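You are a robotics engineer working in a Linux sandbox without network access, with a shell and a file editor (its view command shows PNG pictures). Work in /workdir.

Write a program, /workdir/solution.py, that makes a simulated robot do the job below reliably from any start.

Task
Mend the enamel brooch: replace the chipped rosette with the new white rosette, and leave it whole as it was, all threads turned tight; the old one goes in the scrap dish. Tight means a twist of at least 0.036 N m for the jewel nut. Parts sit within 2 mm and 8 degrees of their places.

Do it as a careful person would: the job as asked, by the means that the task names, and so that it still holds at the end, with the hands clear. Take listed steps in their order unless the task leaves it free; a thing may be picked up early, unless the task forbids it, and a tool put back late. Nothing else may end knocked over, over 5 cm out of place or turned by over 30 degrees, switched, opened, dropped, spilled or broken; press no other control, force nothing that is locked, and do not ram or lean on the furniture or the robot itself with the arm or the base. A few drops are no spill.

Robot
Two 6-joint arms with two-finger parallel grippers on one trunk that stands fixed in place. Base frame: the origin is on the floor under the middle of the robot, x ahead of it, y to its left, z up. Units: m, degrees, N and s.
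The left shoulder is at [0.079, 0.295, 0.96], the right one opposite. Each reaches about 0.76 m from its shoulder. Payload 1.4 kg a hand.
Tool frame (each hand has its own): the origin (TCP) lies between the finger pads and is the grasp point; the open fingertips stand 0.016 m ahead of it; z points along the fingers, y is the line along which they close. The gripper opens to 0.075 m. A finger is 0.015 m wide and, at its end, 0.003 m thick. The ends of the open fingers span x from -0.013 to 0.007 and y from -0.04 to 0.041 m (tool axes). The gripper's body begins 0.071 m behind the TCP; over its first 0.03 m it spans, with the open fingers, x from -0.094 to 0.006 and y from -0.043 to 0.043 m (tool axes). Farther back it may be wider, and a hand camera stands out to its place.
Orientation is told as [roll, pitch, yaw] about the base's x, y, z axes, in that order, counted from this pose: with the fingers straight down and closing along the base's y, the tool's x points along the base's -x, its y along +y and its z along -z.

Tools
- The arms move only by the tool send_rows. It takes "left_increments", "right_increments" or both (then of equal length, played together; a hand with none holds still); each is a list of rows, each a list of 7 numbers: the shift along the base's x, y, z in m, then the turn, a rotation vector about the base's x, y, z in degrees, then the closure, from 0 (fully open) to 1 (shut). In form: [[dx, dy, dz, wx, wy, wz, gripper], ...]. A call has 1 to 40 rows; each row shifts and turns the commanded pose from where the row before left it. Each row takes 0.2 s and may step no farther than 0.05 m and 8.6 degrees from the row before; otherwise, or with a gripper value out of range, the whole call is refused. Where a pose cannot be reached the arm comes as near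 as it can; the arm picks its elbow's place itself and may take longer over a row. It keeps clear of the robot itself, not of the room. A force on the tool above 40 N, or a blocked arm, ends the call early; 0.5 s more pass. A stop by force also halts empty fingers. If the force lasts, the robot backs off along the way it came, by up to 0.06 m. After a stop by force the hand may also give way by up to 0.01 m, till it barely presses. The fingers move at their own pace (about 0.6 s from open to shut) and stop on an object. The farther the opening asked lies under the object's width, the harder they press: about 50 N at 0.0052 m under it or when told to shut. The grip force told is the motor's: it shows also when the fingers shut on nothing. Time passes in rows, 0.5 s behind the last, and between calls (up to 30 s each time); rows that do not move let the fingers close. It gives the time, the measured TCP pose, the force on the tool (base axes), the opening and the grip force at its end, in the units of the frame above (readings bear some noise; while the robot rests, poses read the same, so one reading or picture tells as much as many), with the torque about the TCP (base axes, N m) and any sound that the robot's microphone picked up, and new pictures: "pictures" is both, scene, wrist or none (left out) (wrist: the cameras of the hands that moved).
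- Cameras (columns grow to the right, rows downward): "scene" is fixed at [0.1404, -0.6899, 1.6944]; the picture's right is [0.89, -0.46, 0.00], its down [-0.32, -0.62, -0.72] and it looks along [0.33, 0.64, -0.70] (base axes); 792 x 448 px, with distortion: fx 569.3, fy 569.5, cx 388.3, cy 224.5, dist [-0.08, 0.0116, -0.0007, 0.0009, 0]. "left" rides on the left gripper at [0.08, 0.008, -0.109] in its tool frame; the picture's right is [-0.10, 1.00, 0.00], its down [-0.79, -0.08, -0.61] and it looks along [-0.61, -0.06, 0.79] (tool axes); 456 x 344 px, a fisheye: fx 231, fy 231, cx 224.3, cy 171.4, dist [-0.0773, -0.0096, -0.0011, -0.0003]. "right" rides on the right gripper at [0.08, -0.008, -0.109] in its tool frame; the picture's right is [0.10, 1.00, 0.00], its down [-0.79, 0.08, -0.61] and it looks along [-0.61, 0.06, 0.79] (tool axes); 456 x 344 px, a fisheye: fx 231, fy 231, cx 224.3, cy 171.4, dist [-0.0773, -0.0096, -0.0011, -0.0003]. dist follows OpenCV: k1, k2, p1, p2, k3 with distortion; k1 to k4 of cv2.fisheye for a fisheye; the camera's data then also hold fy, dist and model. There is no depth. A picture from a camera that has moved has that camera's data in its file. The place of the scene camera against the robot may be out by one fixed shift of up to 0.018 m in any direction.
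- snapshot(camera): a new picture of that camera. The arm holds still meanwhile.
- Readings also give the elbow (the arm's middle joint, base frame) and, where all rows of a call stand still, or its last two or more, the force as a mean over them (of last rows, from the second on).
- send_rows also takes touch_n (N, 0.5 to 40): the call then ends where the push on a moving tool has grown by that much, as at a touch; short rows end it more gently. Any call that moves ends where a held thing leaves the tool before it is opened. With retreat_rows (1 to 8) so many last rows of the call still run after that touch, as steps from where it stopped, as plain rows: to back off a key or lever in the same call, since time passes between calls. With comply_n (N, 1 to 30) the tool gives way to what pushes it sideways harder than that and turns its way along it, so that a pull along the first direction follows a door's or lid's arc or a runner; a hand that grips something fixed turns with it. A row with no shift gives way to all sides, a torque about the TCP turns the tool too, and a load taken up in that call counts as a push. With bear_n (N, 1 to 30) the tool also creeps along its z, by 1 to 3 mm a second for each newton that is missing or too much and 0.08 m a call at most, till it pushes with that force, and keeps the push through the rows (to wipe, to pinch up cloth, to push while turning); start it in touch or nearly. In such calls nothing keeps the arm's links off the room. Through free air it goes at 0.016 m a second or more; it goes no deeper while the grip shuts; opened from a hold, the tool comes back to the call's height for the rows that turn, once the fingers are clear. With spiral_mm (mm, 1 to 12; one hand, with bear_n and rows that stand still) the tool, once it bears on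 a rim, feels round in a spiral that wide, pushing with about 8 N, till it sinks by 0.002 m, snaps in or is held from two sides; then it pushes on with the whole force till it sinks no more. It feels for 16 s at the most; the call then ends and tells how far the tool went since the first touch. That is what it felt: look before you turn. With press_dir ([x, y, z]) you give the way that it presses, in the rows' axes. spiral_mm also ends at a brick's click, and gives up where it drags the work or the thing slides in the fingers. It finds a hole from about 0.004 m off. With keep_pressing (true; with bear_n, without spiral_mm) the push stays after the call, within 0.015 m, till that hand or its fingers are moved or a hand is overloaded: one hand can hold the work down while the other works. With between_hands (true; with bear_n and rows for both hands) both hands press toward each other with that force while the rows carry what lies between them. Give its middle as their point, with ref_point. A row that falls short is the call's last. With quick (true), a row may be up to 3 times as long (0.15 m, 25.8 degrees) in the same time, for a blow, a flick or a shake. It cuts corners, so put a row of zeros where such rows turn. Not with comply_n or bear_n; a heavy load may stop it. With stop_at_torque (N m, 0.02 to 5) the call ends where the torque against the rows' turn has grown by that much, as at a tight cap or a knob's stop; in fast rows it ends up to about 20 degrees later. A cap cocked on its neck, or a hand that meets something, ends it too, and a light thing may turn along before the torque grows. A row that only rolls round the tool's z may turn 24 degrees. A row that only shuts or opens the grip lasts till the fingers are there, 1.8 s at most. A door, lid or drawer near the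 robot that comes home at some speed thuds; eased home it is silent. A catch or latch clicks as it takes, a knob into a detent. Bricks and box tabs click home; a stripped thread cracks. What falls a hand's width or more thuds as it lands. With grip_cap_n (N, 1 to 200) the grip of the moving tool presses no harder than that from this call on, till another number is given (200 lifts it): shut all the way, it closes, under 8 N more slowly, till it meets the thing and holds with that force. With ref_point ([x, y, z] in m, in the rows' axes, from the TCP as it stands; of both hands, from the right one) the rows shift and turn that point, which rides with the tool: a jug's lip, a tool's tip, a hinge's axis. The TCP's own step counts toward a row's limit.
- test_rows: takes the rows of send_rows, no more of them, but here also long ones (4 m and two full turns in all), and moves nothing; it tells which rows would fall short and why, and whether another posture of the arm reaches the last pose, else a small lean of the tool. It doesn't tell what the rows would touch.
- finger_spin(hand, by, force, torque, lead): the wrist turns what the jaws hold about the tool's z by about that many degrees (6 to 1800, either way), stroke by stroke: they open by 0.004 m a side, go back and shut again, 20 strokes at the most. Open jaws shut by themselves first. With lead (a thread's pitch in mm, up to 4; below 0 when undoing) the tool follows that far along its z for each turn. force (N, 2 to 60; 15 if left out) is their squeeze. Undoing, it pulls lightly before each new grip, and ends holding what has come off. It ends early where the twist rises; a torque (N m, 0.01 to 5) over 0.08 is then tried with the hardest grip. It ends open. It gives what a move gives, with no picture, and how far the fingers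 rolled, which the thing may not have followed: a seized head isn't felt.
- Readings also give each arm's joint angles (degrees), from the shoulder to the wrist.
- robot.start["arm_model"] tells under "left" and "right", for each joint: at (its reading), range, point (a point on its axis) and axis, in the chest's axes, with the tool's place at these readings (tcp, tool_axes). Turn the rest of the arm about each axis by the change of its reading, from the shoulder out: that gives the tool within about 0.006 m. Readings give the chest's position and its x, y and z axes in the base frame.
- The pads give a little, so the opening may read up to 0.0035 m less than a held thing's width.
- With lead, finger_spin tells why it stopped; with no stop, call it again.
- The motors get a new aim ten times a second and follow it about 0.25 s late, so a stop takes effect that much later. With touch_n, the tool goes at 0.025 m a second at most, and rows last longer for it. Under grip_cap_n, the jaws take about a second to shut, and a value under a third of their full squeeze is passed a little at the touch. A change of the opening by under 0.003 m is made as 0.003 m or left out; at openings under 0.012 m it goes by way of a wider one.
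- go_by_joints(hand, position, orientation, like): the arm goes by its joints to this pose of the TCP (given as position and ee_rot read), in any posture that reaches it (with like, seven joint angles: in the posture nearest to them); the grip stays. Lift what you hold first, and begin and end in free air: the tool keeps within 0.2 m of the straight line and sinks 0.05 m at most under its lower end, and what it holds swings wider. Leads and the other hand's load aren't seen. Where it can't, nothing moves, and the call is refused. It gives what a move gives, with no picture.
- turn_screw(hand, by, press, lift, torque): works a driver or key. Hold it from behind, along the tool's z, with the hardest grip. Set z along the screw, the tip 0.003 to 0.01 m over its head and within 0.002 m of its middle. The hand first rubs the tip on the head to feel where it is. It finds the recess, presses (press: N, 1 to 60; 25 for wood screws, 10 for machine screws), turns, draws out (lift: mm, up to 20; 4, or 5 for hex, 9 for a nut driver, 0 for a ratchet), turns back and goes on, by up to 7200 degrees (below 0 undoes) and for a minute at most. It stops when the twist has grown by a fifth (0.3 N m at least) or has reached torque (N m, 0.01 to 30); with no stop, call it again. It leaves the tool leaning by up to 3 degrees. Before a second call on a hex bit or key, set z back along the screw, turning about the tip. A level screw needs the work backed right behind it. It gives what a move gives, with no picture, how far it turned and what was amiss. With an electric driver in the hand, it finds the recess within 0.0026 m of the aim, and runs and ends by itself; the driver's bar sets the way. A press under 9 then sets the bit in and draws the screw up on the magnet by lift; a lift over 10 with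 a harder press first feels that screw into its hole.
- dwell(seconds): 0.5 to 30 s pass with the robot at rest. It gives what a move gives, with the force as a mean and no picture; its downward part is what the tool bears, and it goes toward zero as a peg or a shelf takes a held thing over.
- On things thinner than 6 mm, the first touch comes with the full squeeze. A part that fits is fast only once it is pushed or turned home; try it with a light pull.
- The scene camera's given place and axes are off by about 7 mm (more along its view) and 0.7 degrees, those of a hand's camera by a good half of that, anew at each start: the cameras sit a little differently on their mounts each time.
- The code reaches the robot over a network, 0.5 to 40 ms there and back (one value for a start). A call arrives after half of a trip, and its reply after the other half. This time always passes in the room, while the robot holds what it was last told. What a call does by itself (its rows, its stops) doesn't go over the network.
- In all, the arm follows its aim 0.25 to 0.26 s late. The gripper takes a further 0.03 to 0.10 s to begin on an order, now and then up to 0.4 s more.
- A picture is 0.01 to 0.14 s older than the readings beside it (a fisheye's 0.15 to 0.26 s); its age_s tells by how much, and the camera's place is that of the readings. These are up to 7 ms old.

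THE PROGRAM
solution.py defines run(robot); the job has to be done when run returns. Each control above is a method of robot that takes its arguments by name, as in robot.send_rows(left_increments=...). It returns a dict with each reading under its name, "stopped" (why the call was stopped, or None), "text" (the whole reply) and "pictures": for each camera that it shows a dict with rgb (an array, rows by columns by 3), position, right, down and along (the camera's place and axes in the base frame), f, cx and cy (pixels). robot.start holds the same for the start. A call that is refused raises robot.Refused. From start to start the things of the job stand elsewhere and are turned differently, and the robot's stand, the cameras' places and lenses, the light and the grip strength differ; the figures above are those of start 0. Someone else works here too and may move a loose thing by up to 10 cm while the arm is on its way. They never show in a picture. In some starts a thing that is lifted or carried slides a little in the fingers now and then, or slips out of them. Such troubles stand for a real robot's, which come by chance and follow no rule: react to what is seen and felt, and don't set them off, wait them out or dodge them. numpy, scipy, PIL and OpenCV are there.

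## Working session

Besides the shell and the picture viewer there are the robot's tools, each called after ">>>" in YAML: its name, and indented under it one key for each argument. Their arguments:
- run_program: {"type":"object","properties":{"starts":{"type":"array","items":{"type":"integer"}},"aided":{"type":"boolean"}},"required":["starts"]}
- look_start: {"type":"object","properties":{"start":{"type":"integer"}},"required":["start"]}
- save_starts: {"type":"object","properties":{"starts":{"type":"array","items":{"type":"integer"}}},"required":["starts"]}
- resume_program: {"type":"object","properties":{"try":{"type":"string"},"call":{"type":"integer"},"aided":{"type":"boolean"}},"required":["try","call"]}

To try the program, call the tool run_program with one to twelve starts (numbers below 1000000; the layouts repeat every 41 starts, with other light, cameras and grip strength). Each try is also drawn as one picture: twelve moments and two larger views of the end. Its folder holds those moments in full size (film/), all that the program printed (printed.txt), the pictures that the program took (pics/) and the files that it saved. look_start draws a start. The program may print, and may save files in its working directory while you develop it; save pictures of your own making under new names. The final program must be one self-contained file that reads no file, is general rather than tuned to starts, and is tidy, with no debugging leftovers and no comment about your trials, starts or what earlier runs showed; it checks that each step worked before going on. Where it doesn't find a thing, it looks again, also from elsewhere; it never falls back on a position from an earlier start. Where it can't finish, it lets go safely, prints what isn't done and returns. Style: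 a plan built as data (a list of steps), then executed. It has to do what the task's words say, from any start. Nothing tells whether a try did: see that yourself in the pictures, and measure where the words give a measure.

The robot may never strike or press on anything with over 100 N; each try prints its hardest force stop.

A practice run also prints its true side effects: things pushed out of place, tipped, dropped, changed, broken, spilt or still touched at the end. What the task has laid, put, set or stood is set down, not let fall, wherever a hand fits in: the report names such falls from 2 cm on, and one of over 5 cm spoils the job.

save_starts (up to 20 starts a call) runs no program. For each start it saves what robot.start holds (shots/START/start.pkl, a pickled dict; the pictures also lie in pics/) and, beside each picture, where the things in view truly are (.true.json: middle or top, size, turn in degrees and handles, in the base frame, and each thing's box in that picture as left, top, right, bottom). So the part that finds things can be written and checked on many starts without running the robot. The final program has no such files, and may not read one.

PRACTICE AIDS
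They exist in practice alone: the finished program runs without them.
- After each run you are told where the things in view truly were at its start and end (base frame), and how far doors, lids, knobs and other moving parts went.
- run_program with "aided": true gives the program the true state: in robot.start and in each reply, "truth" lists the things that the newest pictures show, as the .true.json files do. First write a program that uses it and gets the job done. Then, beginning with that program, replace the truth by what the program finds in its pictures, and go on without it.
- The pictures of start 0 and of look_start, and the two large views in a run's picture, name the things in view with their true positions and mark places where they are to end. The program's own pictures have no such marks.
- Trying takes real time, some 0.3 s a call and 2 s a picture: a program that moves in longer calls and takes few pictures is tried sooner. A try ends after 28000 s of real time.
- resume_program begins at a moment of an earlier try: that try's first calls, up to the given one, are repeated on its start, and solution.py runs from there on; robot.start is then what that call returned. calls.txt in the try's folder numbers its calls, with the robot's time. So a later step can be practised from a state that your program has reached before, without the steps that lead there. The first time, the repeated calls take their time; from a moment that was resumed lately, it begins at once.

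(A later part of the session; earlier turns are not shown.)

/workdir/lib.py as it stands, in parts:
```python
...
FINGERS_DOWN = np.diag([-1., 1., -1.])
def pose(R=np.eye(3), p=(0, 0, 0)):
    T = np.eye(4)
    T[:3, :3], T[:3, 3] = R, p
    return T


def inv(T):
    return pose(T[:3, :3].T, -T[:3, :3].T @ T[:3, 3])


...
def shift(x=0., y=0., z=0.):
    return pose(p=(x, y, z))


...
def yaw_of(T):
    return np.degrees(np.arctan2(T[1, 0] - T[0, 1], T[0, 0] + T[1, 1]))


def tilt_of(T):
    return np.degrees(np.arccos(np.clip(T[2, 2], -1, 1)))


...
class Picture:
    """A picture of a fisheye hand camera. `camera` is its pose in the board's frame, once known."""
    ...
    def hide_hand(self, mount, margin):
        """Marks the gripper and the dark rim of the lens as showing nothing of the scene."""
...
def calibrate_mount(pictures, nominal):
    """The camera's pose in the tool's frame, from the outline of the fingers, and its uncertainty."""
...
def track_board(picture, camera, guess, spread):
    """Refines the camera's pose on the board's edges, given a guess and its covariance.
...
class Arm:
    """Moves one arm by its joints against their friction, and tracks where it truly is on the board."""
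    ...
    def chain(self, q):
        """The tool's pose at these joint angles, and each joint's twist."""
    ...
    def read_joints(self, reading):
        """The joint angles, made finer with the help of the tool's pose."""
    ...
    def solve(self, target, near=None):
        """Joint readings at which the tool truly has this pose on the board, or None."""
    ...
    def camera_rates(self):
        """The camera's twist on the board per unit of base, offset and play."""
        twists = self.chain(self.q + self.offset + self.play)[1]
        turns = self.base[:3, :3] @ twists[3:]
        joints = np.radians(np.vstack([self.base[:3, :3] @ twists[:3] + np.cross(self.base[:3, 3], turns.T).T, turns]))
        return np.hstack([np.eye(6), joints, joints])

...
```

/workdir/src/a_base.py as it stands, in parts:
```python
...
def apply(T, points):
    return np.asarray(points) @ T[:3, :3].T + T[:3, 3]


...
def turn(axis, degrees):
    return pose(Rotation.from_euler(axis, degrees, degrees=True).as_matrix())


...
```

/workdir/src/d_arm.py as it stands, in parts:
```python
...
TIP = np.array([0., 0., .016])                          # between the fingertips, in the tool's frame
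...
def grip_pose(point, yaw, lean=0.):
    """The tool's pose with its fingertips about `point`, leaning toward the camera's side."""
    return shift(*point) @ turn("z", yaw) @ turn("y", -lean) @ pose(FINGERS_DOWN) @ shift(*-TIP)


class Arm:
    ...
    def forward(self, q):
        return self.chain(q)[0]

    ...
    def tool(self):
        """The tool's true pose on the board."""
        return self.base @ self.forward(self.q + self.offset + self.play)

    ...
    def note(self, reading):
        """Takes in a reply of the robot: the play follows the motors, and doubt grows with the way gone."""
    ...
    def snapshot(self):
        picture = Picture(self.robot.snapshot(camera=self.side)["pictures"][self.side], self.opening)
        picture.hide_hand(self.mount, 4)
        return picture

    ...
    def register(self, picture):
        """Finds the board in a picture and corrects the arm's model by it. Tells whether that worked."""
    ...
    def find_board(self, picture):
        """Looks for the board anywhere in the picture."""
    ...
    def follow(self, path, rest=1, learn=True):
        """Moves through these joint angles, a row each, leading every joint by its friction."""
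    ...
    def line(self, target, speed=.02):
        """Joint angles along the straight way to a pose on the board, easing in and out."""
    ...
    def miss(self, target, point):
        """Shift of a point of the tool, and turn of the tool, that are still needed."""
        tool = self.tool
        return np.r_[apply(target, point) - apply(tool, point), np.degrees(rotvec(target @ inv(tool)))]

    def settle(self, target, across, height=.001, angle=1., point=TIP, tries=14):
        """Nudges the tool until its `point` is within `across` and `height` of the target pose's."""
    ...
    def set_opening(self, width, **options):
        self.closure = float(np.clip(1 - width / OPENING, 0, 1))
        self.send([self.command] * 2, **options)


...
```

```bash
cd /workdir; cat runs/009_start2/printed.txt; ls runs/009_start2 runs/009_start2/pics | head -60
```

```text
mount [  78.64    4.54 -114.25] 0.31775232815759163
found True 0.9192200557103064 [0.41 0.03 0.76] 0.823246950280648 [ 0.45 -0.85 -0.54 -0.64  1.77 -0.31]
miss [-0.58 -2.43 -0.96 -0.05  0.34 -0.19]
look 5  True 0.90 tip [-0.68  0.54 98.69] jump [ 0.21 -2.31  2.26] [-0.14 -0.17  0.36]
look 15  True 0.89 tip [ -0.35  -1.77 100.91] jump [-0.57 -1.33 -1.1 ] [ 0.07 -0.26 -0.01]
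   settle True 9 [ 0.35  1.77 -0.91  0.66  0.83 -0.54]
look 18  True 0.89 tip [-0.64  1.33 99.31] jump [1.11 0.78 0.9 ] [-0.27  0.28  0.18]
   settle True 2 [ 0.64 -1.33  0.69 -0.01  0.74  0.65]
look 23  True 0.90 tip [ -0.58   0.74 100.07] jump [0.68 0.36 0.7 ] [-0.04  0.2  -0.08]
   settle True 4 [ 0.58 -0.74 -0.07  0.03  0.79  0.02]
miss [ 0.64 -3.53  5.42 -0.82 -0.31 -0.53]
look 25  True 0.66 tip [-0.06  4.85 75.11] jump [ 1.29  0.62 -0.51] [ 0.1  0.1 -0. ]
look 30  True 0.57 tip [-1.12 -0.66 80.88] jump [-0.77 -0.95 -0.54] [ 0.11 -0.09 -0.1 ]
   settle True 4 [ 1.12  0.66 -0.88  0.87 -0.63 -0.5 ]
look 33  True 0.59 tip [ 0.72  1.4  79.45] jump [1.25 0.65 0.56] [-0.08  0.34  0.05]
   settle True 2 [-0.72 -1.4   0.55  0.15 -0.33  0.48]
look 36  True 0.59 tip [-0.08 -0.53 80.52] jump [-0.67  0.04 -0.92] [-0.06 -0.21 -0.2 ]
   settle True 2 [ 0.08  0.53 -0.52  0.64 -0.43 -0.22]
miss [ 2.    3.1   1.85  0.29 -0.38  0.73]
look 38  True 0.92 tip [-0.33 -0.91 77.18] jump [-1.63  2.12  0.95] [-0.31 -0.09 -0.23]
look 46  True 0.92 tip [ 1.07  0.26 80.55] jump [-1.13  0.18 -0.67] [-0.03 -0.32  0.1 ]
   settle True 7 [-1.07 -0.26 -0.55 -0.28  0.29  0.79]
look 58  True 0.93 tip [ 0.36 -0.26 80.12] jump [-0.47 -0.47 -0.44] [-0.07 -0.27 -0.02]
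   settle True 11 [-0.36  0.26 -0.12 -0.28  0.17 -0.61]
look 60  True 0.93 tip [-0.11 -0.44 80.27] jump [ 0.34 -0.45 -0.05] [0.13 0.07 0.09]
   settle True 1 [ 0.11  0.44 -0.27 -0.12  0.08 -0.01]
miss [ 0.04 -1.69  0.35 -0.05 -0.51 -0.45]
look 62  True 0.90 tip [-2.03  2.82 74.65] jump [ 2.18 -0.02 -0.57] [-0.06  0.14  0.32]
look 66  True 0.91 tip [-1.7  -0.7  74.79] jump [ 1.35 -1.43 -0.12] [ 0.31  0.23 -0.11]
   settle True 3 [ 1.7   0.7   0.21  0.68 -0.49 -0.54]
look 70  True 0.91 tip [ 0.17  1.14 74.85] jump [ 0.39  0.94 -0.1 ] [-0.16  0.06  0.1 ]
   settle True 3 [-0.17 -1.14  0.15  0.16  0.05  0.24]
look 74  True 0.91 tip [-0.55 -1.12 74.96] jump [ 0.25 -1.11  0.08] [ 0.29  0.04 -0.09]
   settle True 3 [ 0.55  1.12  0.04  0.83 -0.21 -0.18]
miss [-0.82  0.49  2.55 -0.53 -0.15  0.34]
look 76  True 0.73 tip [-38.93  93.74  38.15] jump [-0.37 -0.63 -0.71] [ 0.3  -0.03 -0.32]
look 78  True 0.76 tip [-39.58  95.58  41.13] jump [-0.06  0.39 -0.79] [-0.08 -0.06  0.09]
   settle True 1 [-0.42 -0.58 -1.13 -0.56 -0.2   0.37]
look 83  True 0.75 tip [-39.56  93.68  40.9 ] jump [-0.48 -1.02 -0.26] [ 0.29 -0.1   0.09]
   settle True 4 [-0.44  1.32 -0.9   0.01 -0.29  0.44]
look 89  True 0.77 tip [-39.91  95.55  39.77] jump [0.2  0.45 0.49] [-0.15  0.07 -0.2 ]
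   settle True 5 [-0.09 -0.55  0.23 -0.7  -0.27 -0.56]
miss [-6.63  1.4  -6.88  0.68  1.39 -0.32]
look 92  True 0.99 tip [  7.9  -62.14  25.28] jump [-1.38  0.13  1.64] [-0.36 -0.09  0.35]
look 107  True 0.96 tip [ -2.77 -60.12  16.24] jump [ 0.99 -1.4   0.43] [0.25 0.19 0.16]
   settle False 14 [2.77 0.12 3.76 1.12 0.55 0.38]
look 118  True 0.96 tip [ -2.   -60.22  17.96] jump [ 1.05 -1.29  1.31] [0.23 0.26 0.12]
   settle True 10 [2.   0.22 2.04 0.91 0.51 0.23]
look 133  True 0.96 tip [  1.77 -59.21  20.91] jump [-0.43  0.71 -0.56] [-0.2  -0.1   0.11]
   settle False 14 [-1.77 -0.79 -0.91  1.31  2.62  0.36]
[[0.75 2.73 1.2  2.53 2.67 1.38]
 [0.75 2.18 2.2  0.96 1.62 1.06]]
[[0.63 1.47 0.9  0.79 0.85 0.82]
 [0.47 1.71 1.02 0.86 0.87 0.76]]
[ 0.64 -0.32  0.46 -1.74  1.9   0.49]
[0.41 0.03 0.76]
mount [  78.75    5.01 -114.36] 0.17631412790547613
real 115 cpu 3 calls 134
runs/009_start2:
calls.txt
film
film.png
log.pkl
notes.pkl
pics
printed.txt
solution.py

runs/009_start2/pics:
000_left.json
000_left.png
000_right.json
000_right.png
000_scene.json
000_scene.png
004_left.json
004_left.png
006_left.json
006_left.png
018_left.json
018_left.png
021_left.json
021_left.png
027_left.json
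027_left.png
030_left.json
030_left.png
035_left.json
035_left.png
039_left.json
039_left.png
042_left.json
042_left.png
045_left.json
045_left.png
054_left.json
054_left.png
068_left.json
068_left.png
070_left.json
070_left.png
072_left.json
072_left.png
077_left.json
077_left.png
081_left.json
081_left.png
086_left.json
086_left.png
088_left.json
088_left.png
090_left.json
090_left.png
096_left.json
096_left.png
103_left.json
103_left.png
107_left.json
```

View /workdir/runs/009_start2/film.png

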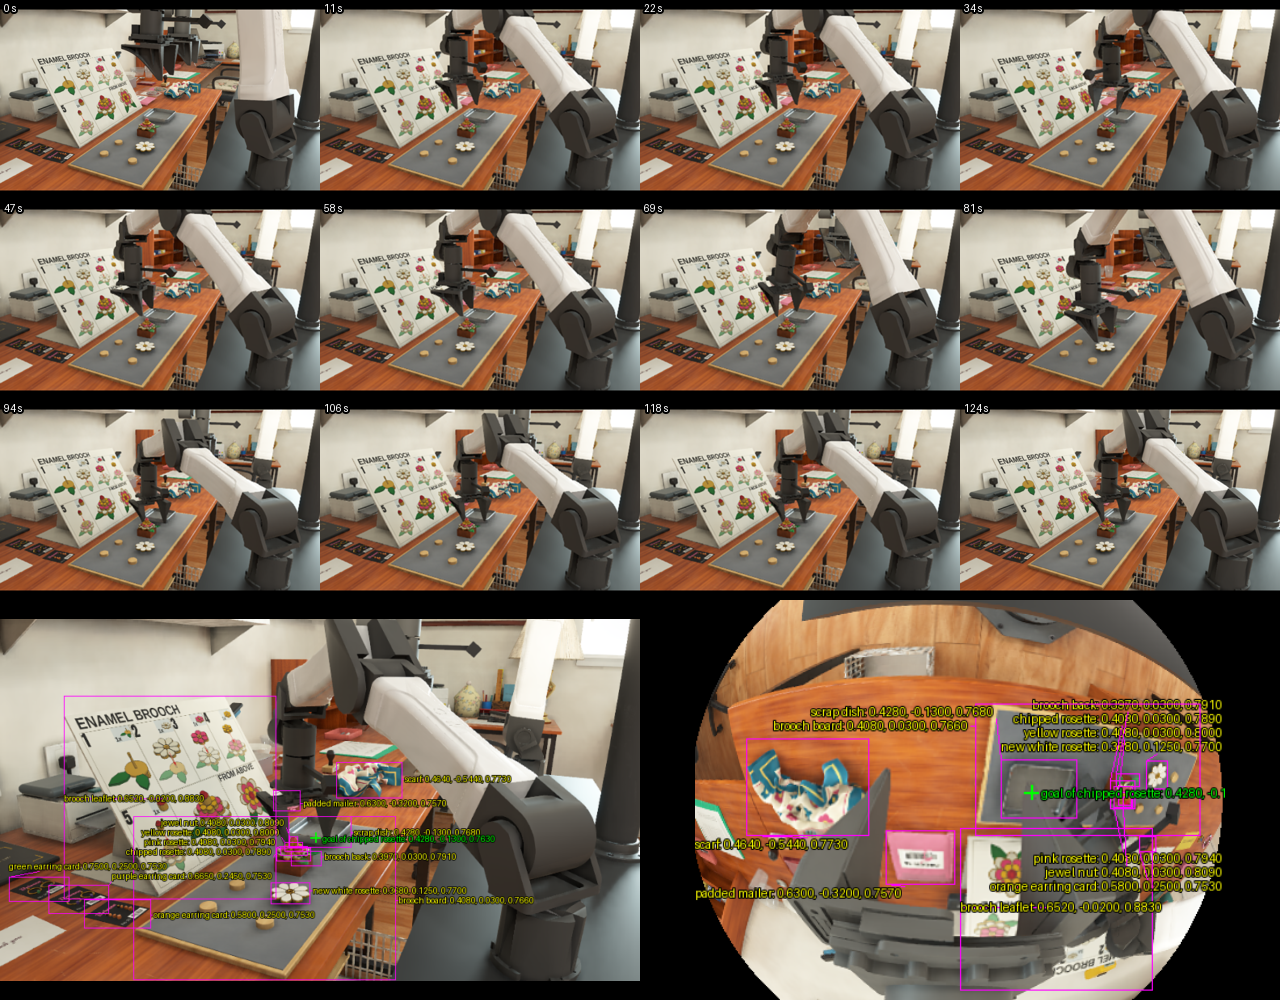

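```bash
cd /workdir; cat > an4.py <<'E'
import pickle,sys,numpy as np
from lib import *
np.set_printoptions(precision=2, suppress=True, linewidth=220)
run=sys.argv[1]
log=pickle.load(open(run+'/log.pkl','rb')); notes=pickle.load(open(run+'/notes.pkl','rb'))
class R: start=log[0][2]
arm=Arm(R,'left')
looks={i:k for i,a,k in notes if a[0]=='look'}
base=inv(shift(.408,.03,.759))
prevq=None;prevt=None
for i,(name,k,o) in enumerate(log):
    if 'left_joint angles' in o: q=arm.read_joints(o)
    if name=='send_rows' and 'left_increments' in k:
        print(i,'rows',len(k['left_increments']),'dq',q-lq)
    lq=q
    if i in looks:
        L=looks[i]; p=Picture(o['pictures']['left'],.075); p.hide_hand(L['mount'],4)
        cam,H,share=track_board(p,L['camera'],L['camera'],np.diag([.005**2]*3+[.02**2]*3))
        arm.base=base; arm.limits[:]=[-999,999]
        t=arm.solve(cam@inv(L['mount']),q)
        J=arm.chain(t)[1]; arm.q=t; Jc=arm.camera_rates()[:,6:12]; sd=np.sqrt(np.diag(np.linalg.inv(Jc.T@H@Jc)))
        print('   LOOK',i,'true-read',t-q,'sd',sd,'%.2f'%share, '| dread',q-prevq if prevq is not None else '','dtrue',t-prevt if prevq is not None else '')
        prevq,prevt=q,t
E
python3 an4.py runs/009_start2 | head -100
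```

```text
2 rows 9 dq [  3.48   6.46   1.88 -17.45   2.   -20.82]
4 rows 11 dq [  2.99  36.08 -41.11  16.49  -3.01  -2.4 ]
   LOOK 5 true-read [ 1.11 -3.19  5.24 -4.41  2.22  1.12] sd [0.05 0.28 0.51 0.36 0.07 0.07] 0.90 | dread  dtrue 
6 rows 2 dq [-0.04 -0.06  0.05 -0.14 -0.01  0.04]
7 rows 2 dq [-0.04 -0.01  0.06 -0.08  0.01  0.28]
8 rows 2 dq [-0.04 -0.02  0.03 -0.04 -0.19 -0.02]
9 rows 2 dq [-0.04  0.02 -0.04 -0.03 -0.02  0.24]
10 rows 2 dq [-0.01 -0.08  0.12 -0.07 -0.04 -0.41]
11 rows 2 dq [ 0.08 -0.02  0.12 -0.01  0.05  0.49]
12 rows 2 dq [-0.02 -0.34 -0.11  0.03 -0.16 -0.51]
13 rows 2 dq [-0.01  0.04 -0.03 -0.25  0.01  0.2 ]
14 rows 2 dq [ 0.03 -0.08  0.33 -0.07 -0.02  0.42]
   LOOK 15 true-read [ 1.19 -3.14  5.02 -4.21  2.21  1.14] sd [0.05 0.28 0.52 0.36 0.07 0.07] 0.89 | dread [-0.08 -0.55  0.54 -0.68 -0.38  0.71] dtrue [ 0.   -0.51  0.31 -0.48 -0.39  0.73]
16 rows 2 dq [-0.01  0.06  0.18  0.12  0.59 -0.6 ]
17 rows 2 dq [-0.   -0.01  0.01 -0.02 -0.08 -0.6 ]
   LOOK 18 true-read [ 1.2  -3.18  5.22 -4.27  2.17  1.14] sd [0.05 0.28 0.51 0.36 0.07 0.07] 0.89 | dread [-0.01  0.05  0.19  0.1   0.5  -1.21] dtrue [ 0.    0.02  0.4   0.04  0.47 -1.2 ]
19 rows 2 dq [ 0.05 -0.01 -0.02 -0.01 -0.03  0.93]
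20 rows 2 dq [-0.07  0.06 -0.09  0.09  0.02 -0.64]
21 rows 2 dq [-0.02 -0.07 -0.52 -0.16 -0.03 -0.  ]
22 rows 2 dq [0.06 0.08 0.34 0.3  0.02 0.42]
   LOOK 23 true-read [ 1.17 -3.18  5.25 -4.32  2.16  1.04] sd [0.05 0.28 0.51 0.35 0.07 0.07] 0.90 | dread [ 0.01  0.06 -0.3   0.23 -0.01  0.71] dtrue [-0.02  0.05 -0.28  0.18 -0.02  0.61]
24 rows 16 dq [  4.65  -3.39  12.16  -7.56  -0.04 -55.09]
   LOOK 25 true-read [ 1.03 -2.03  3.17 -2.92  2.17  1.19] sd [0.13 0.31 0.55 0.39 0.21 0.12] 0.66 | dread [  4.65  -3.39  12.16  -7.56  -0.04 -55.09] dtrue [  4.5   -2.24  10.08  -6.17  -0.03 -54.94]
26 rows 2 dq [-0.03 -0.22 -0.55  0.03 -0.98 -0.28]
27 rows 2 dq [-0.15  0.02 -0.03  0.   -0.36 -0.28]
28 rows 2 dq [-0.04 -0.55  0.05 -0.05  0.05  0.38]
29 rows 2 dq [-0.   -0.01  0.39 -0.13 -0.2   0.19]
   LOOK 30 true-read [ 1.23 -2.03  3.05 -2.77  2.12  1.15] sd [0.15 0.37 0.64 0.46 0.23 0.13] 0.57 | dread [-0.23 -0.77 -0.15 -0.14 -1.49  0.01] dtrue [-0.02 -0.77 -0.26  0.01 -1.54 -0.03]
31 rows 2 dq [ 0.05  0.15 -0.05  0.1   0.48 -0.87]
32 rows 2 dq [ 0.02  0.11  0.03 -0.06  0.26 -0.14]
   LOOK 33 true-read [ 1.17 -2.07  3.11 -2.81  2.11  1.16] sd [0.15 0.35 0.6  0.43 0.23 0.13] 0.59 | dread [ 0.06  0.26 -0.02  0.04  0.74 -1.01] dtrue [-0.    0.23  0.04 -0.01  0.72 -1.  ]
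34 rows 2 dq [-0.02 -0.14  0.01  0.03 -0.54  0.28]
35 rows 2 dq [ 0.04  0.02 -0.2  -0.01  0.05  0.43]
   LOOK 36 true-read [ 1.2  -2.18  3.36 -3.01  2.19  1.22] sd [0.15 0.37 0.64 0.46 0.23 0.13] 0.59 | dread [ 0.02 -0.12 -0.19  0.02 -0.49  0.71] dtrue [ 0.06 -0.22  0.06 -0.18 -0.41  0.76]
37 rows 23 dq [-7.07  3.17 -4.91  2.32  0.64 82.39]
   LOOK 38 true-read [ 1.14 -2.51  4.04 -3.55  2.19  0.98] sd [0.04 0.15 0.27 0.2  0.06 0.06] 0.93 | dread [-7.07  3.17 -4.91  2.32  0.64 82.39] dtrue [-7.13  2.84 -4.23  1.78  0.64 82.15]
39 rows 2 dq [-0.02 -0.7  -0.03  0.29  0.64  0.65]
40 rows 2 dq [-0.03  0.24 -0.05  0.03 -0.01 -0.02]
41 rows 2 dq [-0.03  0.04 -0.07  0.07 -0.61 -0.37]
42 rows 2 dq [ 0.04  0.56 -0.    0.04 -0.    0.01]
43 rows 2 dq [ 0.07 -0.52  0.03 -0.07  0.34  0.24]
44 rows 2 dq [ 0.03 -0.03  0.09 -0.3  -0.03 -0.38]
45 rows 2 dq [ 0.03 -0.02  0.02  0.04  0.22 -0.54]
   LOOK 46 true-read [ 1.05 -2.6   4.14 -3.62  2.19  1.09] sd [0.04 0.15 0.28 0.2  0.06 0.06] 0.92 | dread [ 0.1  -0.43 -0.01  0.11  0.55 -0.4 ] dtrue [ 0.01 -0.53  0.09  0.05  0.55 -0.29]
47 rows 2 dq [-0.1   0.02 -0.01  0.07 -0.42  0.7 ]
48 rows 2 dq [-0.01  0.01 -0.   -0.01  0.   -0.01]
49 rows 2 dq [-0.02  0.01  0.38  0.02  0.01  0.29]
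50 rows 2 dq [-0.05 -0.02 -0.    0.01 -0.    0.23]
51 rows 2 dq [-0.05 -0.33  0.03 -0.04 -0.    0.18]
52 rows 2 dq [ 0.06  0.15  0.03 -0.03 -0.32 -0.07]
53 rows 2 dq [ 0.02  0.44 -0.   -0.02  0.43 -0.25]
54 rows 2 dq [ 0.02 -0.46  0.05  0.04  0.2  -0.19]
55 rows 2 dq [ 0.05  0.02 -0.05 -0.15 -0.   -0.02]
56 rows 2 dq [-0.04  0.01 -0.02 -0.02 -0.02  0.34]
57 rows 2 dq [-0.08  0.01 -0.01  0.08 -0.03  0.26]
   LOOK 58 true-read [ 1.24 -2.61  4.11 -3.71  2.31  1.04] sd [0.04 0.15 0.27 0.19 0.06 0.06] 0.93 | dread [-0.19 -0.14  0.39 -0.05 -0.15  1.45] dtrue [-0.   -0.14  0.37 -0.14 -0.03  1.41]
59 rows 2 dq [ 0.   -0.02  0.02 -0.06 -0.29 -0.7 ]
   LOOK 60 true-read [ 1.24 -2.61  4.12 -3.66  2.39  1.13] sd [0.04 0.15 0.27 0.19 0.06 0.06] 0.93 | dread [ 0.   -0.02  0.02 -0.06 -0.29 -0.7 ] dtrue [ 0.01 -0.02  0.02 -0.01 -0.21 -0.61]
61 rows 11 dq [  3.19 -15.42  27.73 -26.85   1.84 -26.92]
   LOOK 62 true-read [ 1.09 -2.02  2.89 -2.85  2.3   0.99] sd [0.04 0.11 0.21 0.2  0.07 0.06] 0.90 | dread [  3.19 -15.42  27.73 -26.85   1.84 -26.92] dtrue [  3.04 -14.83  26.5  -26.05   1.75 -27.06]
63 rows 2 dq [-0.09  0.05 -0.05 -0.58 -0.61  0.05]
64 rows 2 dq [-0.02  0.05 -0.04 -0.21 -0.01  0.24]
65 rows 2 dq [-0.05 -0.05  0.03  0.24  0.03  0.33]
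   LOOK 66 true-read [ 1.26 -2.06  2.94 -2.83  2.29  0.96] sd [0.05 0.13 0.25 0.23 0.08 0.09] 0.91 | dread [-0.16  0.05 -0.06 -0.55 -0.59  0.61] dtrue [ 0.01  0.01 -0.01 -0.52 -0.61  0.57]
67 rows 2 dq [-0.03 -0.02  0.   -0.03  0.58 -0.66]
68 rows 2 dq [ 0.05 -0.01  0.02 -0.46 -0.02  0.41]
69 rows 2 dq [-0.06  0.02 -0.01  0.36 -0.01 -0.71]
   LOOK 70 true-read [ 1.29 -2.08  2.97 -2.85  2.27  0.96] sd [0.04 0.11 0.21 0.2  0.07 0.06] 0.91 | dread [-0.04 -0.01  0.02 -0.13  0.55 -0.97] dtrue [-0.02 -0.03  0.04 -0.15  0.53 -0.96]
71 rows 2 dq [-0.03 -0.02 -0.01 -0.12 -0.6   0.33]
72 rows 2 dq [-0.    0.02  0.01 -0.23  0.02  0.1 ]
73 rows 2 dq [ 0.01 -0.01 -0.02  0.26  0.01  0.21]
   LOOK 74 true-read [ 1.34 -2.05  2.96 -2.91  2.3   0.94] sd [0.05 0.12 0.25 0.23 0.08 0.09] 0.91 | dread [-0.03 -0.01 -0.02 -0.09 -0.57  0.63] dtrue [ 0.02  0.01 -0.03 -0.15 -0.53  0.61]
75 rows 10 dq [-9.94 -0.03 10.15  5.65 -1.03  9.72]
   LOOK 76 true-read [ 1.14 -1.87  2.31 -2.63  2.09  1.01] sd [0.04 0.11 0.2  0.2  0.05 0.08] 0.75 | dread [-9.94 -0.03 10.15  5.65 -1.03  9.72] dtrue [-10.14   0.16   9.49   5.93  -1.24   9.78]
77 rows 2 dq [-0.06 -0.39 -0.05  0.56  0.42 -0.43]
   LOOK 78 true-read [ 1.19 -1.96  2.44 -2.69  2.    1.02] sd [0.04 0.11 0.19 0.19 0.05 0.09] 0.76 | dread [-0.06 -0.39 -0.05  0.56  0.42 -0.43] dtrue [-0.01 -0.48  0.08  0.5   0.33 -0.42]
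79 rows 2 dq [-0.01  0.82 -0.03  0.15 -0.02  0.84]
80 rows 2 dq [-0.02 -0.77 -0.   -0.19 -0.29 -0.46]
81 rows 2 dq [ 0.   -0.02  0.02  0.02 -0.33  0.36]
82 rows 2 dq [ 0.01 -0.02  0.04 -0.21  0.01 -0.8 ]
   LOOK 83 true-read [ 1.21 -1.87  2.32 -2.6   2.07  1.02] sd [0.04 0.11 0.19 0.19 0.05 0.08] 0.76 | dread [-0.03 -0.    0.02 -0.23 -0.62 -0.06] dtrue [-0.    0.09 -0.09 -0.14 -0.55 -0.05]
84 rows 2 dq [-0.    0.47 -0.07  0.45  0.72  0.44]
85 rows 2 dq [-0.01 -0.66  0.06 -0.63 -0.01  0.4 ]
86 rows 2 dq [-0.01  0.2   0.01  0.1  -0.    0.39]
87 rows 2 dq [-0.01  0.22  0.03  0.05 -0.04 -0.71]
88 rows 2 dq [ 0.02  0.   -0.02  0.2   0.06  0.46]
   LOOK 89 true-read [ 1.21 -1.97  2.44 -2.74  2.03  1.05] sd [0.04 0.12 0.2  0.2  0.06 0.09] 0.76 | dread [-0.01  0.23  0.02  0.17  0.72  0.99] dtrue [-0.02  0.13  0.14  0.03  0.68  1.01]
90 rows 11 dq [ 10.84  12.84 -34.31  20.6   -0.58  -9.82]
91 rows 10 dq [  4.79  28.8  -42.15  12.02   0.57  -5.31]
   LOOK 92 true-read [ 1.15 -7.34 14.17 -9.02  2.45  1.16] sd [0.06 0.49 0.97 0.59 0.09 0.1 ] 0.99 | dread [ 15.62  41.64 -76.47  32.62  -0.   -15.13] dtrue [ 15.57  36.27 -64.74  26.34   0.42 -15.02]
93 rows 2 dq [-0.03 -0.8   0.85 -0.5  -1.4   0.49]
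94 rows 2 dq [-0.03  0.9  -0.71  0.98 -0.02 -0.36]
95 rows 2 dq [ 0.09 -0.46  4.61 -2.63 -0.18  0.39]
96 rows 2 dq [ 0.1  -2.48  3.44 -1.55  0.42 -0.1 ]
97 rows 2 dq [ 0.07 -0.52  1.41 -1.09  0.06 -0.12]
98 rows 2 dq [-0.03  0.13 -0.21  0.16  0.04 -0.26]
99 rows 2 dq [-0.03 -1.53  1.97 -1.01  0.36 -0.01]
100 rows 2 dq [-0.01 -0.53  1.52 -1.25 -0.09 -0.01]
101 rows 2 dq [-0.01 -0.17  0.29 -0.04 -0.05 -0.01]
102 rows 2 dq [ 0.04 -0.2   0.28 -0.14 -0.    0.07]Exception ignored on flushing sys.stdout:
BrokenPipeError: [Errno 32] Broken pipe
```

```bash
cd /workdir; head -20 runs/009_start2/calls.txt | cut -c1-200; tail -2 runs/009_start2/calls.txt | cut -c1-200
cat > src/z_dev.py <<'E'


# ---- development only
import pickle as _pickle, time as _time, traceback as _tb, os as _os
class Logged:
    def __init__(s, robot):
        s._r = robot; s.Refused = robot.Refused; s.old = []
        if globals().get('RESUME'):
            s.old = _pickle.load(open('/workdir/runs/%s/log.pkl' % RESUME[0], 'rb'))[:RESUME[1] + 1]
        s.start = s.old[0][2] if s.old else robot.start
        s.log = [('start', None, s.start)]; s.last = s.start
    def __getattr__(s, name):
        def f(**k):
            if len(s.log) < len(s.old):
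                n, kk, o = s.old[len(s.log)]
                assert n == name, ('replay differs', len(s.log), n, name)
                if kk != k: print('REPLAY ARGS DIFFER', len(s.log))
                s.log.append((n, kk, o)); s.last = o
                if len(s.log) == len(s.old): print('---- live from here')
                if isinstance(o, str): raise s.Refused(o)
                return o
            try: o = getattr(s._r, name)(**k)
            except s.Refused as e:
                s.log.append((name, k, str(e))); print('REFUSED', e); raise
            s.log.append((name, k, o)); s.last = o
            return o
        return f
NOTES = []
def mark(*a, **k): NOTES.append((len(ROBOT.log) - 1, a, k))
def truth(name):
    for _, _, o in ROBOT.log[::-1]:
        for t in o.get('truth', []) if isinstance(o, dict) else []:
            if t['name'] == name and 'centre' in t: return t
def tr(*names):
    o = [o for _, _, o in ROBOT.log if isinstance(o, dict) and o.get('truth')]
    if not o: return ''
    b = np.array([t for t in ROBOT.start['truth'] if t['name'] == 'brooch board'][0]['centre']) - [0, 0, .007]
    return ' | '.join('%s %s y%s t%s' % (t['name'].split()[0], np.round((t['centre'] - b) * 1e3).astype(int), t.get('yaw'), t.get('tilt'))
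                      for n in names for t in o[-1]['truth'] if t['name'].startswith(n) and 'centre' in t)
_run = run
def run(robot):
    global ROBOT
    ROBOT = Logged(robot); t = _time.time()
    np.set_printoptions(precision=2, suppress=True, linewidth=200)
    try: _run(ROBOT)
    finally:
        _pickle.dump(ROBOT.log, open('log.pkl', 'wb')); _pickle.dump(NOTES, open('notes.pkl', 'wb'))
        print('real', round(_time.time() - t), 'cpu', round(_time.process_time()), 'calls', len(ROBOT.log))
E
cat > exp_common.py <<'E'
def look(arm,tag=''):
    p=arm.snapshot(); ok=arm.register(p); mark('look',camera=p.camera,mount=arm.mount,tag=tag)
    print('look',len(ROBOT.log)-1,tag,ok,'%.2f'%p.share,'tip',arm.tip*1e3,'tilt %.1f'%(180-tilt_of(arm.tool)),'yaw %.1f'%yaw_of(arm.tool@pose(FINGERS_DOWN)),'open %.1f'%(arm.opening*1e3),'jump',p.jump[:3]*1e3 if ok else '')
    return p
def setup(robot):
    arm=Arm(robot,'left'); other=Arm(robot,'right')
    other.follow(other.line(grip_pose([.27,-.27,.98],0)))
    arm.follow(arm.line(grip_pose([.36,.10,.93],-25,10)))
    p=arm.snapshot(); arm.finger_pictures.append(p)
    arm.mount,u=calibrate_mount(arm.finger_pictures,arm.nominal_mount); print('mount',arm.mount[:3,3]*1e3,u*1e3)
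    p.hide_hand(arm.mount,4)
    print('found',arm.find_board(p),p.share,inv(arm.base)[:3,3],yaw_of(arm.base),arm.offset)
    return arm
def go(arm,T,speed=.02): return arm.follow(arm.line(T,speed))
def place(arm,T,across=.0006,height=.001,n=5):
    for i in range(n):
        p=look(arm); m=arm.miss(T,TIP)
        if np.hypot(*m[:2])<across and abs(m[2])<height: break
        arm.settle(T,across*.7,height*.7,1.5,tries=5)
    return p
def spin(arm,**k):
    r=arm.robot.finger_spin(hand=arm.side,**k); arm.note(r); arm.command=arm.q.copy(); print('SPIN',k,r['text'][:1500]); return r
E
cat > body.py <<'E'
def run(robot):
    arm=setup(robot)
    arm.set_opening(.03)
    go(arm,grip_pose([0,0,.08],-10)); arm.finger_pictures.append(look(arm))
    arm.mount,u=calibrate_mount(arm.finger_pictures,arm.nominal_mount); print('mount',arm.mount[:3,3]*1e3,u*1e3)
    go(arm,grip_pose([0,0,.06],-10)); place(arm,grip_pose([0,0,.06],-10),.001,.002)
    T=grip_pose([0,0,.046],-10); go(arm,T,.005); place(arm,T)
    print('AT NUT',len(ROBOT.log)-1)
    print(tr('jewel','yellow','pink','chipped','brooch back'))
    for i in range(4):
        spin(arm,by=-180,lead=-.5,force=15); look(arm)
        print(tr('jewel','yellow','pink','chipped','brooch back'))
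E
sed -i 's/^BACKLASH = .*/BACKLASH = np.array([.15, .06, .06, .06, .08, .06])      # play between a motor and its link/' src/d_arm.py
cat > build.sh <<'E'
#!/bin/bash
cd /workdir; cat src/[a-y]_*.py "$@" src/z_dev.py > solution.py; cat src/[a-y]_*.py > lib.py; python3 -m py_compile solution.py
E
./build.sh exp_common.py body.py
```

```text
1 3.2 s send_rows
2 5.5 s send_rows
3 5.5 s snapshot
4 9.2 s send_rows
5 9.2 s snapshot
6 10.2 s send_rows
7 11.1 s send_rows
8 12.3 s send_rows
9 13.2 s send_rows
10 14.3 s send_rows
11 15.3 s send_rows
12 16.2 s send_rows
13 17.1 s send_rows
14 18.1 s send_rows
15 18.1 s snapshot
16 19.1 s send_rows
17 20.0 s send_rows
18 20.0 s snapshot
19 21.0 s send_rows
20 22.0 s send_rows
132 124.4 s send_rows
133 124.4 s snapshot
```

>>> run_program:
  starts: [2]
  aided: true

```text
start 2: the program ran to its end; ended at 173 s after 26 calls; force stops 0; side effects: brooch board is still touched; fl back is still touched; fl chipped is still touched; picture: runs/010_start2/film.png
truly, at the start (base frame, m): new white rosette middle [0.368, 0.125, 0.77], turned -80.0 degrees; pink rosette middle [0.408, 0.03, 0.794], turned -90.0 degrees; yellow rosette middle [0.408, 0.03, 0.8], turned -90.0 degrees; jewel nut middle [0.408, 0.03, 0.809], turned -90.0 degrees; chipped rosette middle [0.408, 0.03, 0.789], turned -90.0 degrees; scrap dish top [0.428, -0.13, 0.763], turned 180.0 degrees; brooch back middle [0.397, 0.03, 0.791], turned -90.0 degrees; scrap dish middle [0.428, -0.13, 0.768], turned -90.0 degrees; brooch board middle [0.408, 0.03, 0.766], turned -90.0 degrees; orange earring card middle [0.58, 0.25, 0.753], turned -85.0 degrees; brooch leaflet middle [0.652, -0.02, 0.883], turned -90.0 degrees; padded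 mailer middle [0.63, -0.32, 0.757], turned -88.0 degrees; purple earring card middle [0.665, 0.245, 0.753], turned -94.0 degrees
truly, at the end (base frame, m): new white rosette middle [0.37, 0.125, 0.77], turned -80.0 degrees; pink rosette middle [0.409, 0.03, 0.795], turned -15.0 degrees; yellow rosette middle [0.409, 0.03, 0.8], turned 12.0 degrees; jewel nut middle [0.408, 0.03, 0.81], turned -9.0 degrees; chipped rosette middle [0.408, 0.03, 0.789], turned -75.0 degrees; scrap dish top [0.428, -0.13, 0.763], turned 180.0 degrees; brooch back middle [0.398, 0.03, 0.792], turned -93.0 degrees; brooch board middle [0.409, 0.03, 0.766], turned -91.0 degrees; scrap dish middle [0.428, -0.13, 0.768], turned -90.0 degrees; brooch leaflet middle [0.652, -0.02, 0.883], turned -90.0 degrees; orange earring card middle [0.58, 0.25, 0.753], turned -85.0 degrees; purple earring card middle [0.665, 0.245, 0.753], turned -94.0 degrees; scarf middle [0.464, -0.544, 0.773], its own corners [[0.435, -0.571, 0.755], [0.385, -0.63, 0.797], [0.397, -0.458, 0.75], [0.499, -0.441, 0.75]], 23% lying open; green earring card middle [0.75, 0.25, 0.753], turned -88.0 degrees; thank you card middle [0.65, 0.375, 0.75], turned -94.0 degrees; padded mailer middle [0.63, -0.32, 0.757], turned -88.0 degrees
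0, 0.0], [0.0, 0.0, 1.0]]
fingers rolled: -69.0
strokes: 3
look 22  True 0.90 tip [ 4.56  1.95 33.83] tilt 2.3 yaw 85.7 open 75.0 jump [ 0.6   1.66 -0.11]
jewel [ 1 -1 50] y-7.0 t0 | yellow [ 1  0 41] y24.0 t0 | pink [ 1  0 35] y-2.0 t0 | chipped [ 1  0 30] y-55.0 t0 | brooch [-10  -1  32] y-90.0 t0
SPIN {'by': -180, 'lead': -0.5, 'force': 15} time: 171.8
left_position: [0.4053, 0.0393, 0.7977]
left_ee_rot: [2.9, -1.3, 86.6]
left_ft_force: [2.2, -3.5, -1.4]
left_mean force: [3.07, -2.32, -0.95]
left_wrist_torque: [0.02, 0.06, 0.24]
left_gripper_width: 0.0611
left_grip_force: 12.9
left_joint angles: [31.8, 42.7, 0.0, 88.3, 52.2, 89.7, 118.4]
left_elbow: [0.229, 0.195, 1.1539]
right_position: [0.2696, -0.27, 0.9963]
right_ee_rot: [-0.1, -0.1, 0.1]
right_ft_force: [-0.4, 0.7, 0.0]
right_mean force: [0.3, 0.24, 0.02]
right_wrist_torque: [0.01, 0.0, 0.01]
right_gripper_width: 0.075
right_grip_force: 0.1
right_joint angles: [6.8, -3.7, 0.0, 104.5, 79.1, 90.1, 6.8]
right_elbow: [0.0631, -0.3, 1.2231]
chest position: [-0.0001, 0.0, 0.9601]
chest axes: [[1.0, 0.0, 0.0], [0.0, 1.0, 0.0], [0.0, 0.0, 1.0]]
fingers rolled: 0.0
strokes: 0
stopped: the grip shut on nothing
look 24  True 0.73 tip [-3.74  7.99 24.42] tilt 2.9 yaw 86.8 open 61.1 jump [-0.79  0.68  0.33]
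jewel [ 0 -1 50] y-9.0 t1 | yellow [ 0 -1 41] y10.0 t1 | pink [ 0 -1 36] y-16.0 t1 | chipped [ 0 -1 30] y-77.0 t1 | brooch [-11   0  32] y-92.0 t1
SPIN {'by': -180, 'lead': -0.5, 'force': 15} time: 173.2
left_position: [0.4059, 0.0403, 0.7979]
left_ee_rot: [3.2, -0.9, 86.9]
left_ft_force: [0.7, -1.5, -1.6]
left_wrist_torque: [0.0, 0.04, 0.37]
left_gripper_width: 0.0605
left_grip_force: 17.5
left_joint angles: [31.5, 42.7, 0.0, 88.4, 52.2, 89.3, 118.4]
left_elbow: [0.2302, 0.1961, 1.1541]
right_position: [0.2696, -0.27, 0.9963]
right_ee_rot: [-0.1, -0.1, 0.1]
right_ft_force: [0.3, 0.4, -0.2]
right_wrist_torque: [0.02, -0.03, 0.02]
right_gripper_width: 0.075
right_grip_force: 0.1
right_joint angles: [6.8, -3.7, 0.0, 104.5, 79.1, 90.1, 6.8]
right_elbow: [0.0631, -0.3, 1.2231]
chest position: [-0.0001, 0.0, 0.9601]
chest axes: [[1.0, 0.0, 0.0], [0.0, 1.0, 0.0], [0.0, 0.0, 1.0]]
fingers rolled: 0.0
strokes: 0
stopped: the jaws are shut, and hold nothing
look 26  True 0.90 tip [-3.34  8.57 24.67] tilt 2.4 yaw 87.3 open 60.5 jump [0.24 0.22 0.  ]
jewel [ 0  0 51] y-9.0 t2 | yellow [ 1  0 41] y12.0 t2 | pink [ 1  0 36] y-15.0 t1 | chipped [ 0  0 30] y-75.0 t1 | brooch [-10   0  33] y-93.0 t2
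real 214 cpu 1 calls 27
```

```bash
cd /workdir; grep -v -E '^(right_|chest|left_elbow)' runs/010_start2/printed.txt | head -70; ls runs/010_start2/pics
```

```text
mount [  78.67    4.52 -114.17] 0.3162043315727871
found True 0.9194444444444444 [0.42 0.03 0.76] 0.7489975186693902 [ 0.46 -0.88 -0.56 -0.67  1.77 -0.31]
look 6  True 0.92 tip [ 1.84  1.96 77.68] tilt 0.3 yaw -9.8 open 30.4 jump [-0.02 -0.57  2.02]
mount [  78.51    4.94 -114.1 ] 0.2809974438094888
look 8  True 0.90 tip [ 2.26  1.29 60.21] tilt 0.3 yaw -9.7 open 30.4 jump [ 0.25 -0.06  0.5 ]
look 14  True 0.92 tip [-0.87  0.27 60.45] tilt 0.5 yaw -9.9 open 30.4 jump [ 0.63 -0.2  -0.55]
look 16  True 0.90 tip [ 0.83  0.75 46.3 ] tilt 0.2 yaw -9.9 open 30.4 jump [-0.73  0.37  0.3 ]
look 18  True 0.90 tip [ 0.12  0.05 46.41] tilt 0.6 yaw -10.2 open 30.4 jump [ 0.16  0.12 -0.17]
AT NUT 18
jewel [ 0  0 50] y-90.0 t0 | yellow [ 0  0 41] y-90.0 t0 | pink [ 0  0 35] y-90.0 t0 | chipped [ 0  0 30] y-90.0 t0 | brooch [-11   0  32] y-90.0 t0
SPIN {'by': -180, 'lead': -0.5, 'force': 15} time: 94.5
left_position: [0.4075, 0.0321, 0.808]
left_ee_rot: [3.0, 1.2, 76.9]
left_ft_force: [-1.0, 0.6, -0.4]
left_mean force: [-1.13, 0.23, -0.57]
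left_wrist_torque: [-0.05, -0.05, -0.01]
left_gripper_width: 0.075
left_grip_force: 0.1
left_joint angles: [31.3, 43.8, 0.0, 84.2, 54.4, 87.9, 108.1]
fingers rolled: -115.0
strokes: 4
look 20  True 0.97 tip [-0.88 -0.07 34.59] tilt 0.6 yaw 76.9 open 75.0 jump [-1.5  -1.07 -0.77]
jewel [ 1 -1 50] y-5.0 t0 | yellow [ 1 -1 41] y-36.0 t0 | pink [ 1 -1 35] y-62.0 t0 | chipped [ 1  0 30] y-62.0 t0 | brooch [-11  -1  32] y-90.0 t0
SPIN {'by': -180, 'lead': -0.5, 'force': 15} time: 155.4
left_position: [0.4131, 0.0335, 0.8067]
left_ee_rot: [1.6, -0.6, 85.6]
left_ft_force: [2.1, -1.3, 0.2]
left_mean force: [2.62, -1.33, 0.5]
left_wrist_torque: [-0.03, 0.06, 0.01]
left_gripper_width: 0.075
left_grip_force: 0.1
left_joint angles: [31.9, 42.7, 0.0, 86.2, 52.9, 89.8, 117.5]
fingers rolled: -69.0
strokes: 3
look 22  True 0.90 tip [ 4.56  1.95 33.83] tilt 2.3 yaw 85.7 open 75.0 jump [ 0.6   1.66 -0.11]
jewel [ 1 -1 50] y-7.0 t0 | yellow [ 1  0 41] y24.0 t0 | pink [ 1  0 35] y-2.0 t0 | chipped [ 1  0 30] y-55.0 t0 | brooch [-10  -1  32] y-90.0 t0
SPIN {'by': -180, 'lead': -0.5, 'force': 15} time: 171.8
left_position: [0.4053, 0.0393, 0.7977]
left_ee_rot: [2.9, -1.3, 86.6]
left_ft_force: [2.2, -3.5, -1.4]
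left_mean force: [3.07, -2.32, -0.95]
left_wrist_torque: [0.02, 0.06, 0.24]
left_gripper_width: 0.0611
left_grip_force: 12.9
left_joint angles: [31.8, 42.7, 0.0, 88.3, 52.2, 89.7, 118.4]
fingers rolled: 0.0
strokes: 0
stopped: the grip shut on nothing
look 24  True 0.73 tip [-3.74  7.99 24.42] tilt 2.9 yaw 86.8 open 61.1 jump [-0.79  0.68  0.33]
jewel [ 0 -1 50] y-9.0 t1 | yellow [ 0 -1 41] y10.0 t1 | pink [ 0 -1 36] y-16.0 t1 | chipped [ 0 -1 30] y-77.0 t1 | brooch [-11   0  32] y-92.0 t1
SPIN {'by': -180, 'lead': -0.5, 'force': 15} time: 173.2
left_position: [0.4059, 0.0403, 0.7979]
left_ee_rot: [3.2, -0.9, 86.9]
left_ft_force: [0.7, -1.5, -1.6]
left_wrist_torque: [0.0, 0.04, 0.37]
left_gripper_width: 0.0605
left_grip_force: 17.5
left_joint angles: [31.5, 42.7, 0.0, 88.4, 52.2, 89.3, 118.4]
fingers rolled: 0.0
strokes: 0
stopped: the jaws are shut, and hold nothing
look 26  True 0.90 tip [-3.34  8.57 24.67] tilt 2.4 yaw 87.3 open 60.5 jump [0.24 0.22 0.  ]
jewel [ 0  0 51] y-9.0 t2 | yellow [ 1  0 41] y12.0 t2 | pink [ 1  0 36] y-15.0 t1 | chipped [ 0  0 30] y-75.0 t1 | brooch [-10   0  33] y-93.0 t2
real 214 cpu 1 calls 27
000_left.json
000_left.png
000_right.json
000_right.png
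000_scene.json
000_scene.png
004_left.json
004_left.png
007_left.json
007_left.png
010_left.json
010_left.png
016_left.json
016_left.png
019_left.json
019_left.png
021_left.json
021_left.png
024_left.json
024_left.png
027_left.json
027_left.png
030_left.json
030_left.png
032_left.json
032_left.png
```

View /workdir/runs/010_start2/film.png

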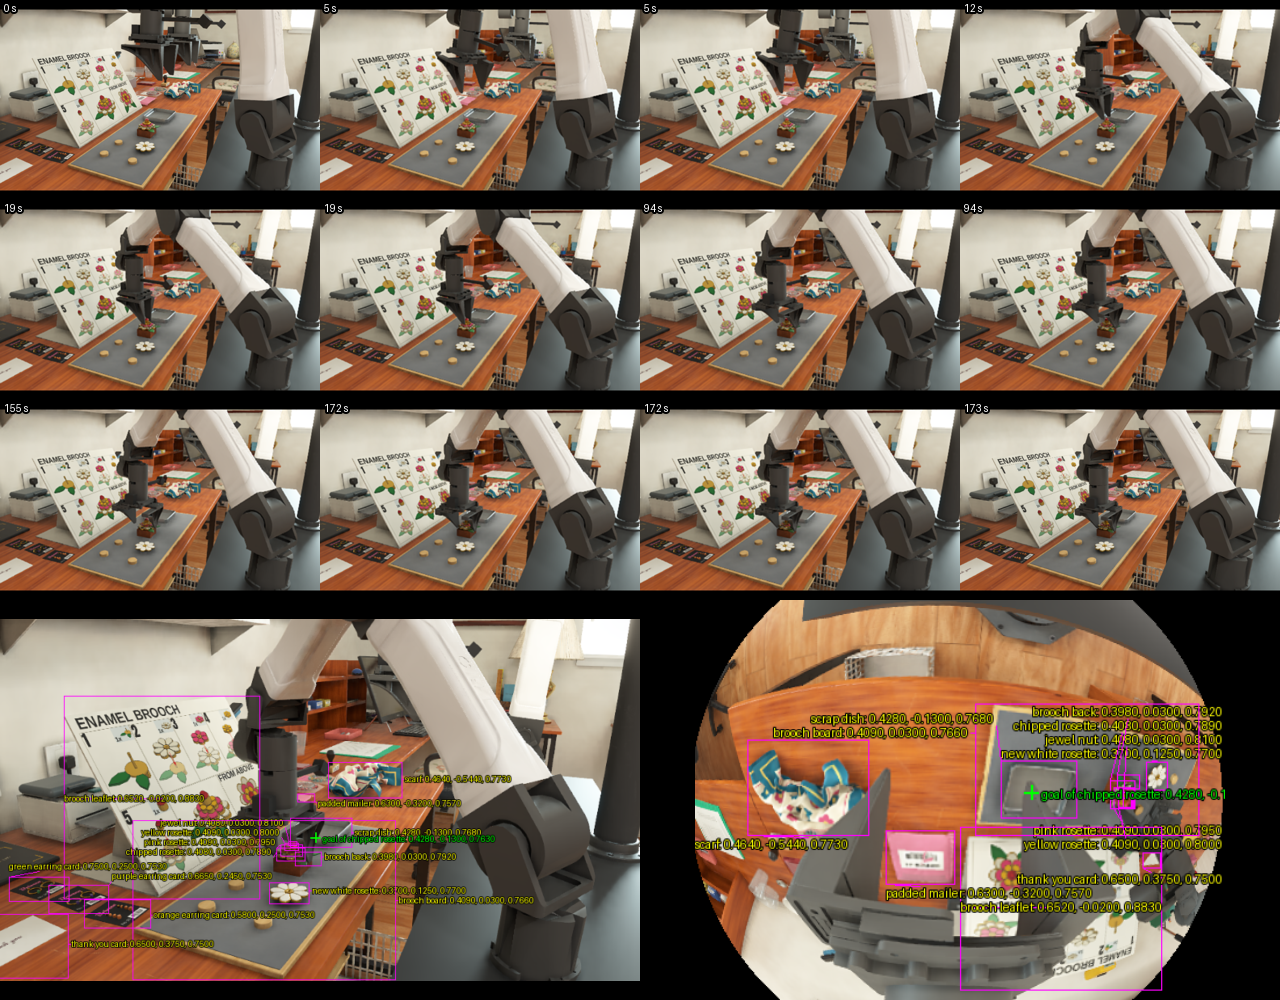

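```bash
cd /workdir; cat >> exp_common.py <<'E'
def arc(arm,deg,rise=0.,centre=None,step=7.):
    start=arm.base@arm.forward(arm.q+arm.offset); c=apply(start,TIP) if centre is None else centre
    n=int(abs(deg)/step*1.2)+2; path=[]; q=arm.q
    for t in np.arange(1,n+1)/n:
        t=t-.1*np.sin(2*np.pi*t)
        q=arm.solve(shift(*c)@shift(z=rise*t)@turn('z',deg*t)@shift(*-c)@start,q); path.append(q)
    return path
def ft(arm):
    r=arm.reading; s=arm.side
    return 'F %s T %s grip %.1f open %.1f cmd-q %s'%(np.array(r[s+'_ft_force']),np.array(r[s+'_wrist_torque']),r[s+'_grip_force'],arm.opening*1e3,arm.command-arm.q)
E
cat > body.py <<'E'
RESUME=('010_start2',18)
def run(robot):
    arm=setup(robot)
    arm.set_opening(.03)
    go(arm,grip_pose([0,0,.08],-10)); arm.finger_pictures.append(look(arm))
    arm.mount,u=calibrate_mount(arm.finger_pictures,arm.nominal_mount); print('mount',arm.mount[:3,3]*1e3,u*1e3)
    go(arm,grip_pose([0,0,.06],-10)); place(arm,grip_pose([0,0,.06],-10),.001,.002)
    T=grip_pose([0,0,.046],-10); go(arm,T,.005); place(arm,T)
    P=lambda: print('     ',tr('jewel','yellow','pink','chipped','brooch'),'\n     ',ft(arm))
    P()
    arm.set_opening(0,grip_cap_n=15); arm.set_opening(0); look(arm); P()
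    arm.follow(arc(arm,30),learn=False); look(arm); P()
    arm.follow(arc(arm,30),learn=False); look(arm); P()
    for i in range(8):
        arm.set_opening(.03); look(arm); P()
        go(arm,shift(z=.015)@arm.tool); go(arm,grip_pose([0,0,.06],-120)); place(arm,grip_pose([0,0,.06],-120),.001,.002)
        T=grip_pose([0,0,.046],-120); go(arm,T,.005); place(arm,T,.001)
        arm.set_opening(0,grip_cap_n=15); arm.set_opening(0); look(arm,'gripped'); P()
        arm.follow(arc(arm,180,.0003),learn=False); look(arm,'turned'); P()
E
./build.sh exp_common.py body.py
```

```text
(no output)
```

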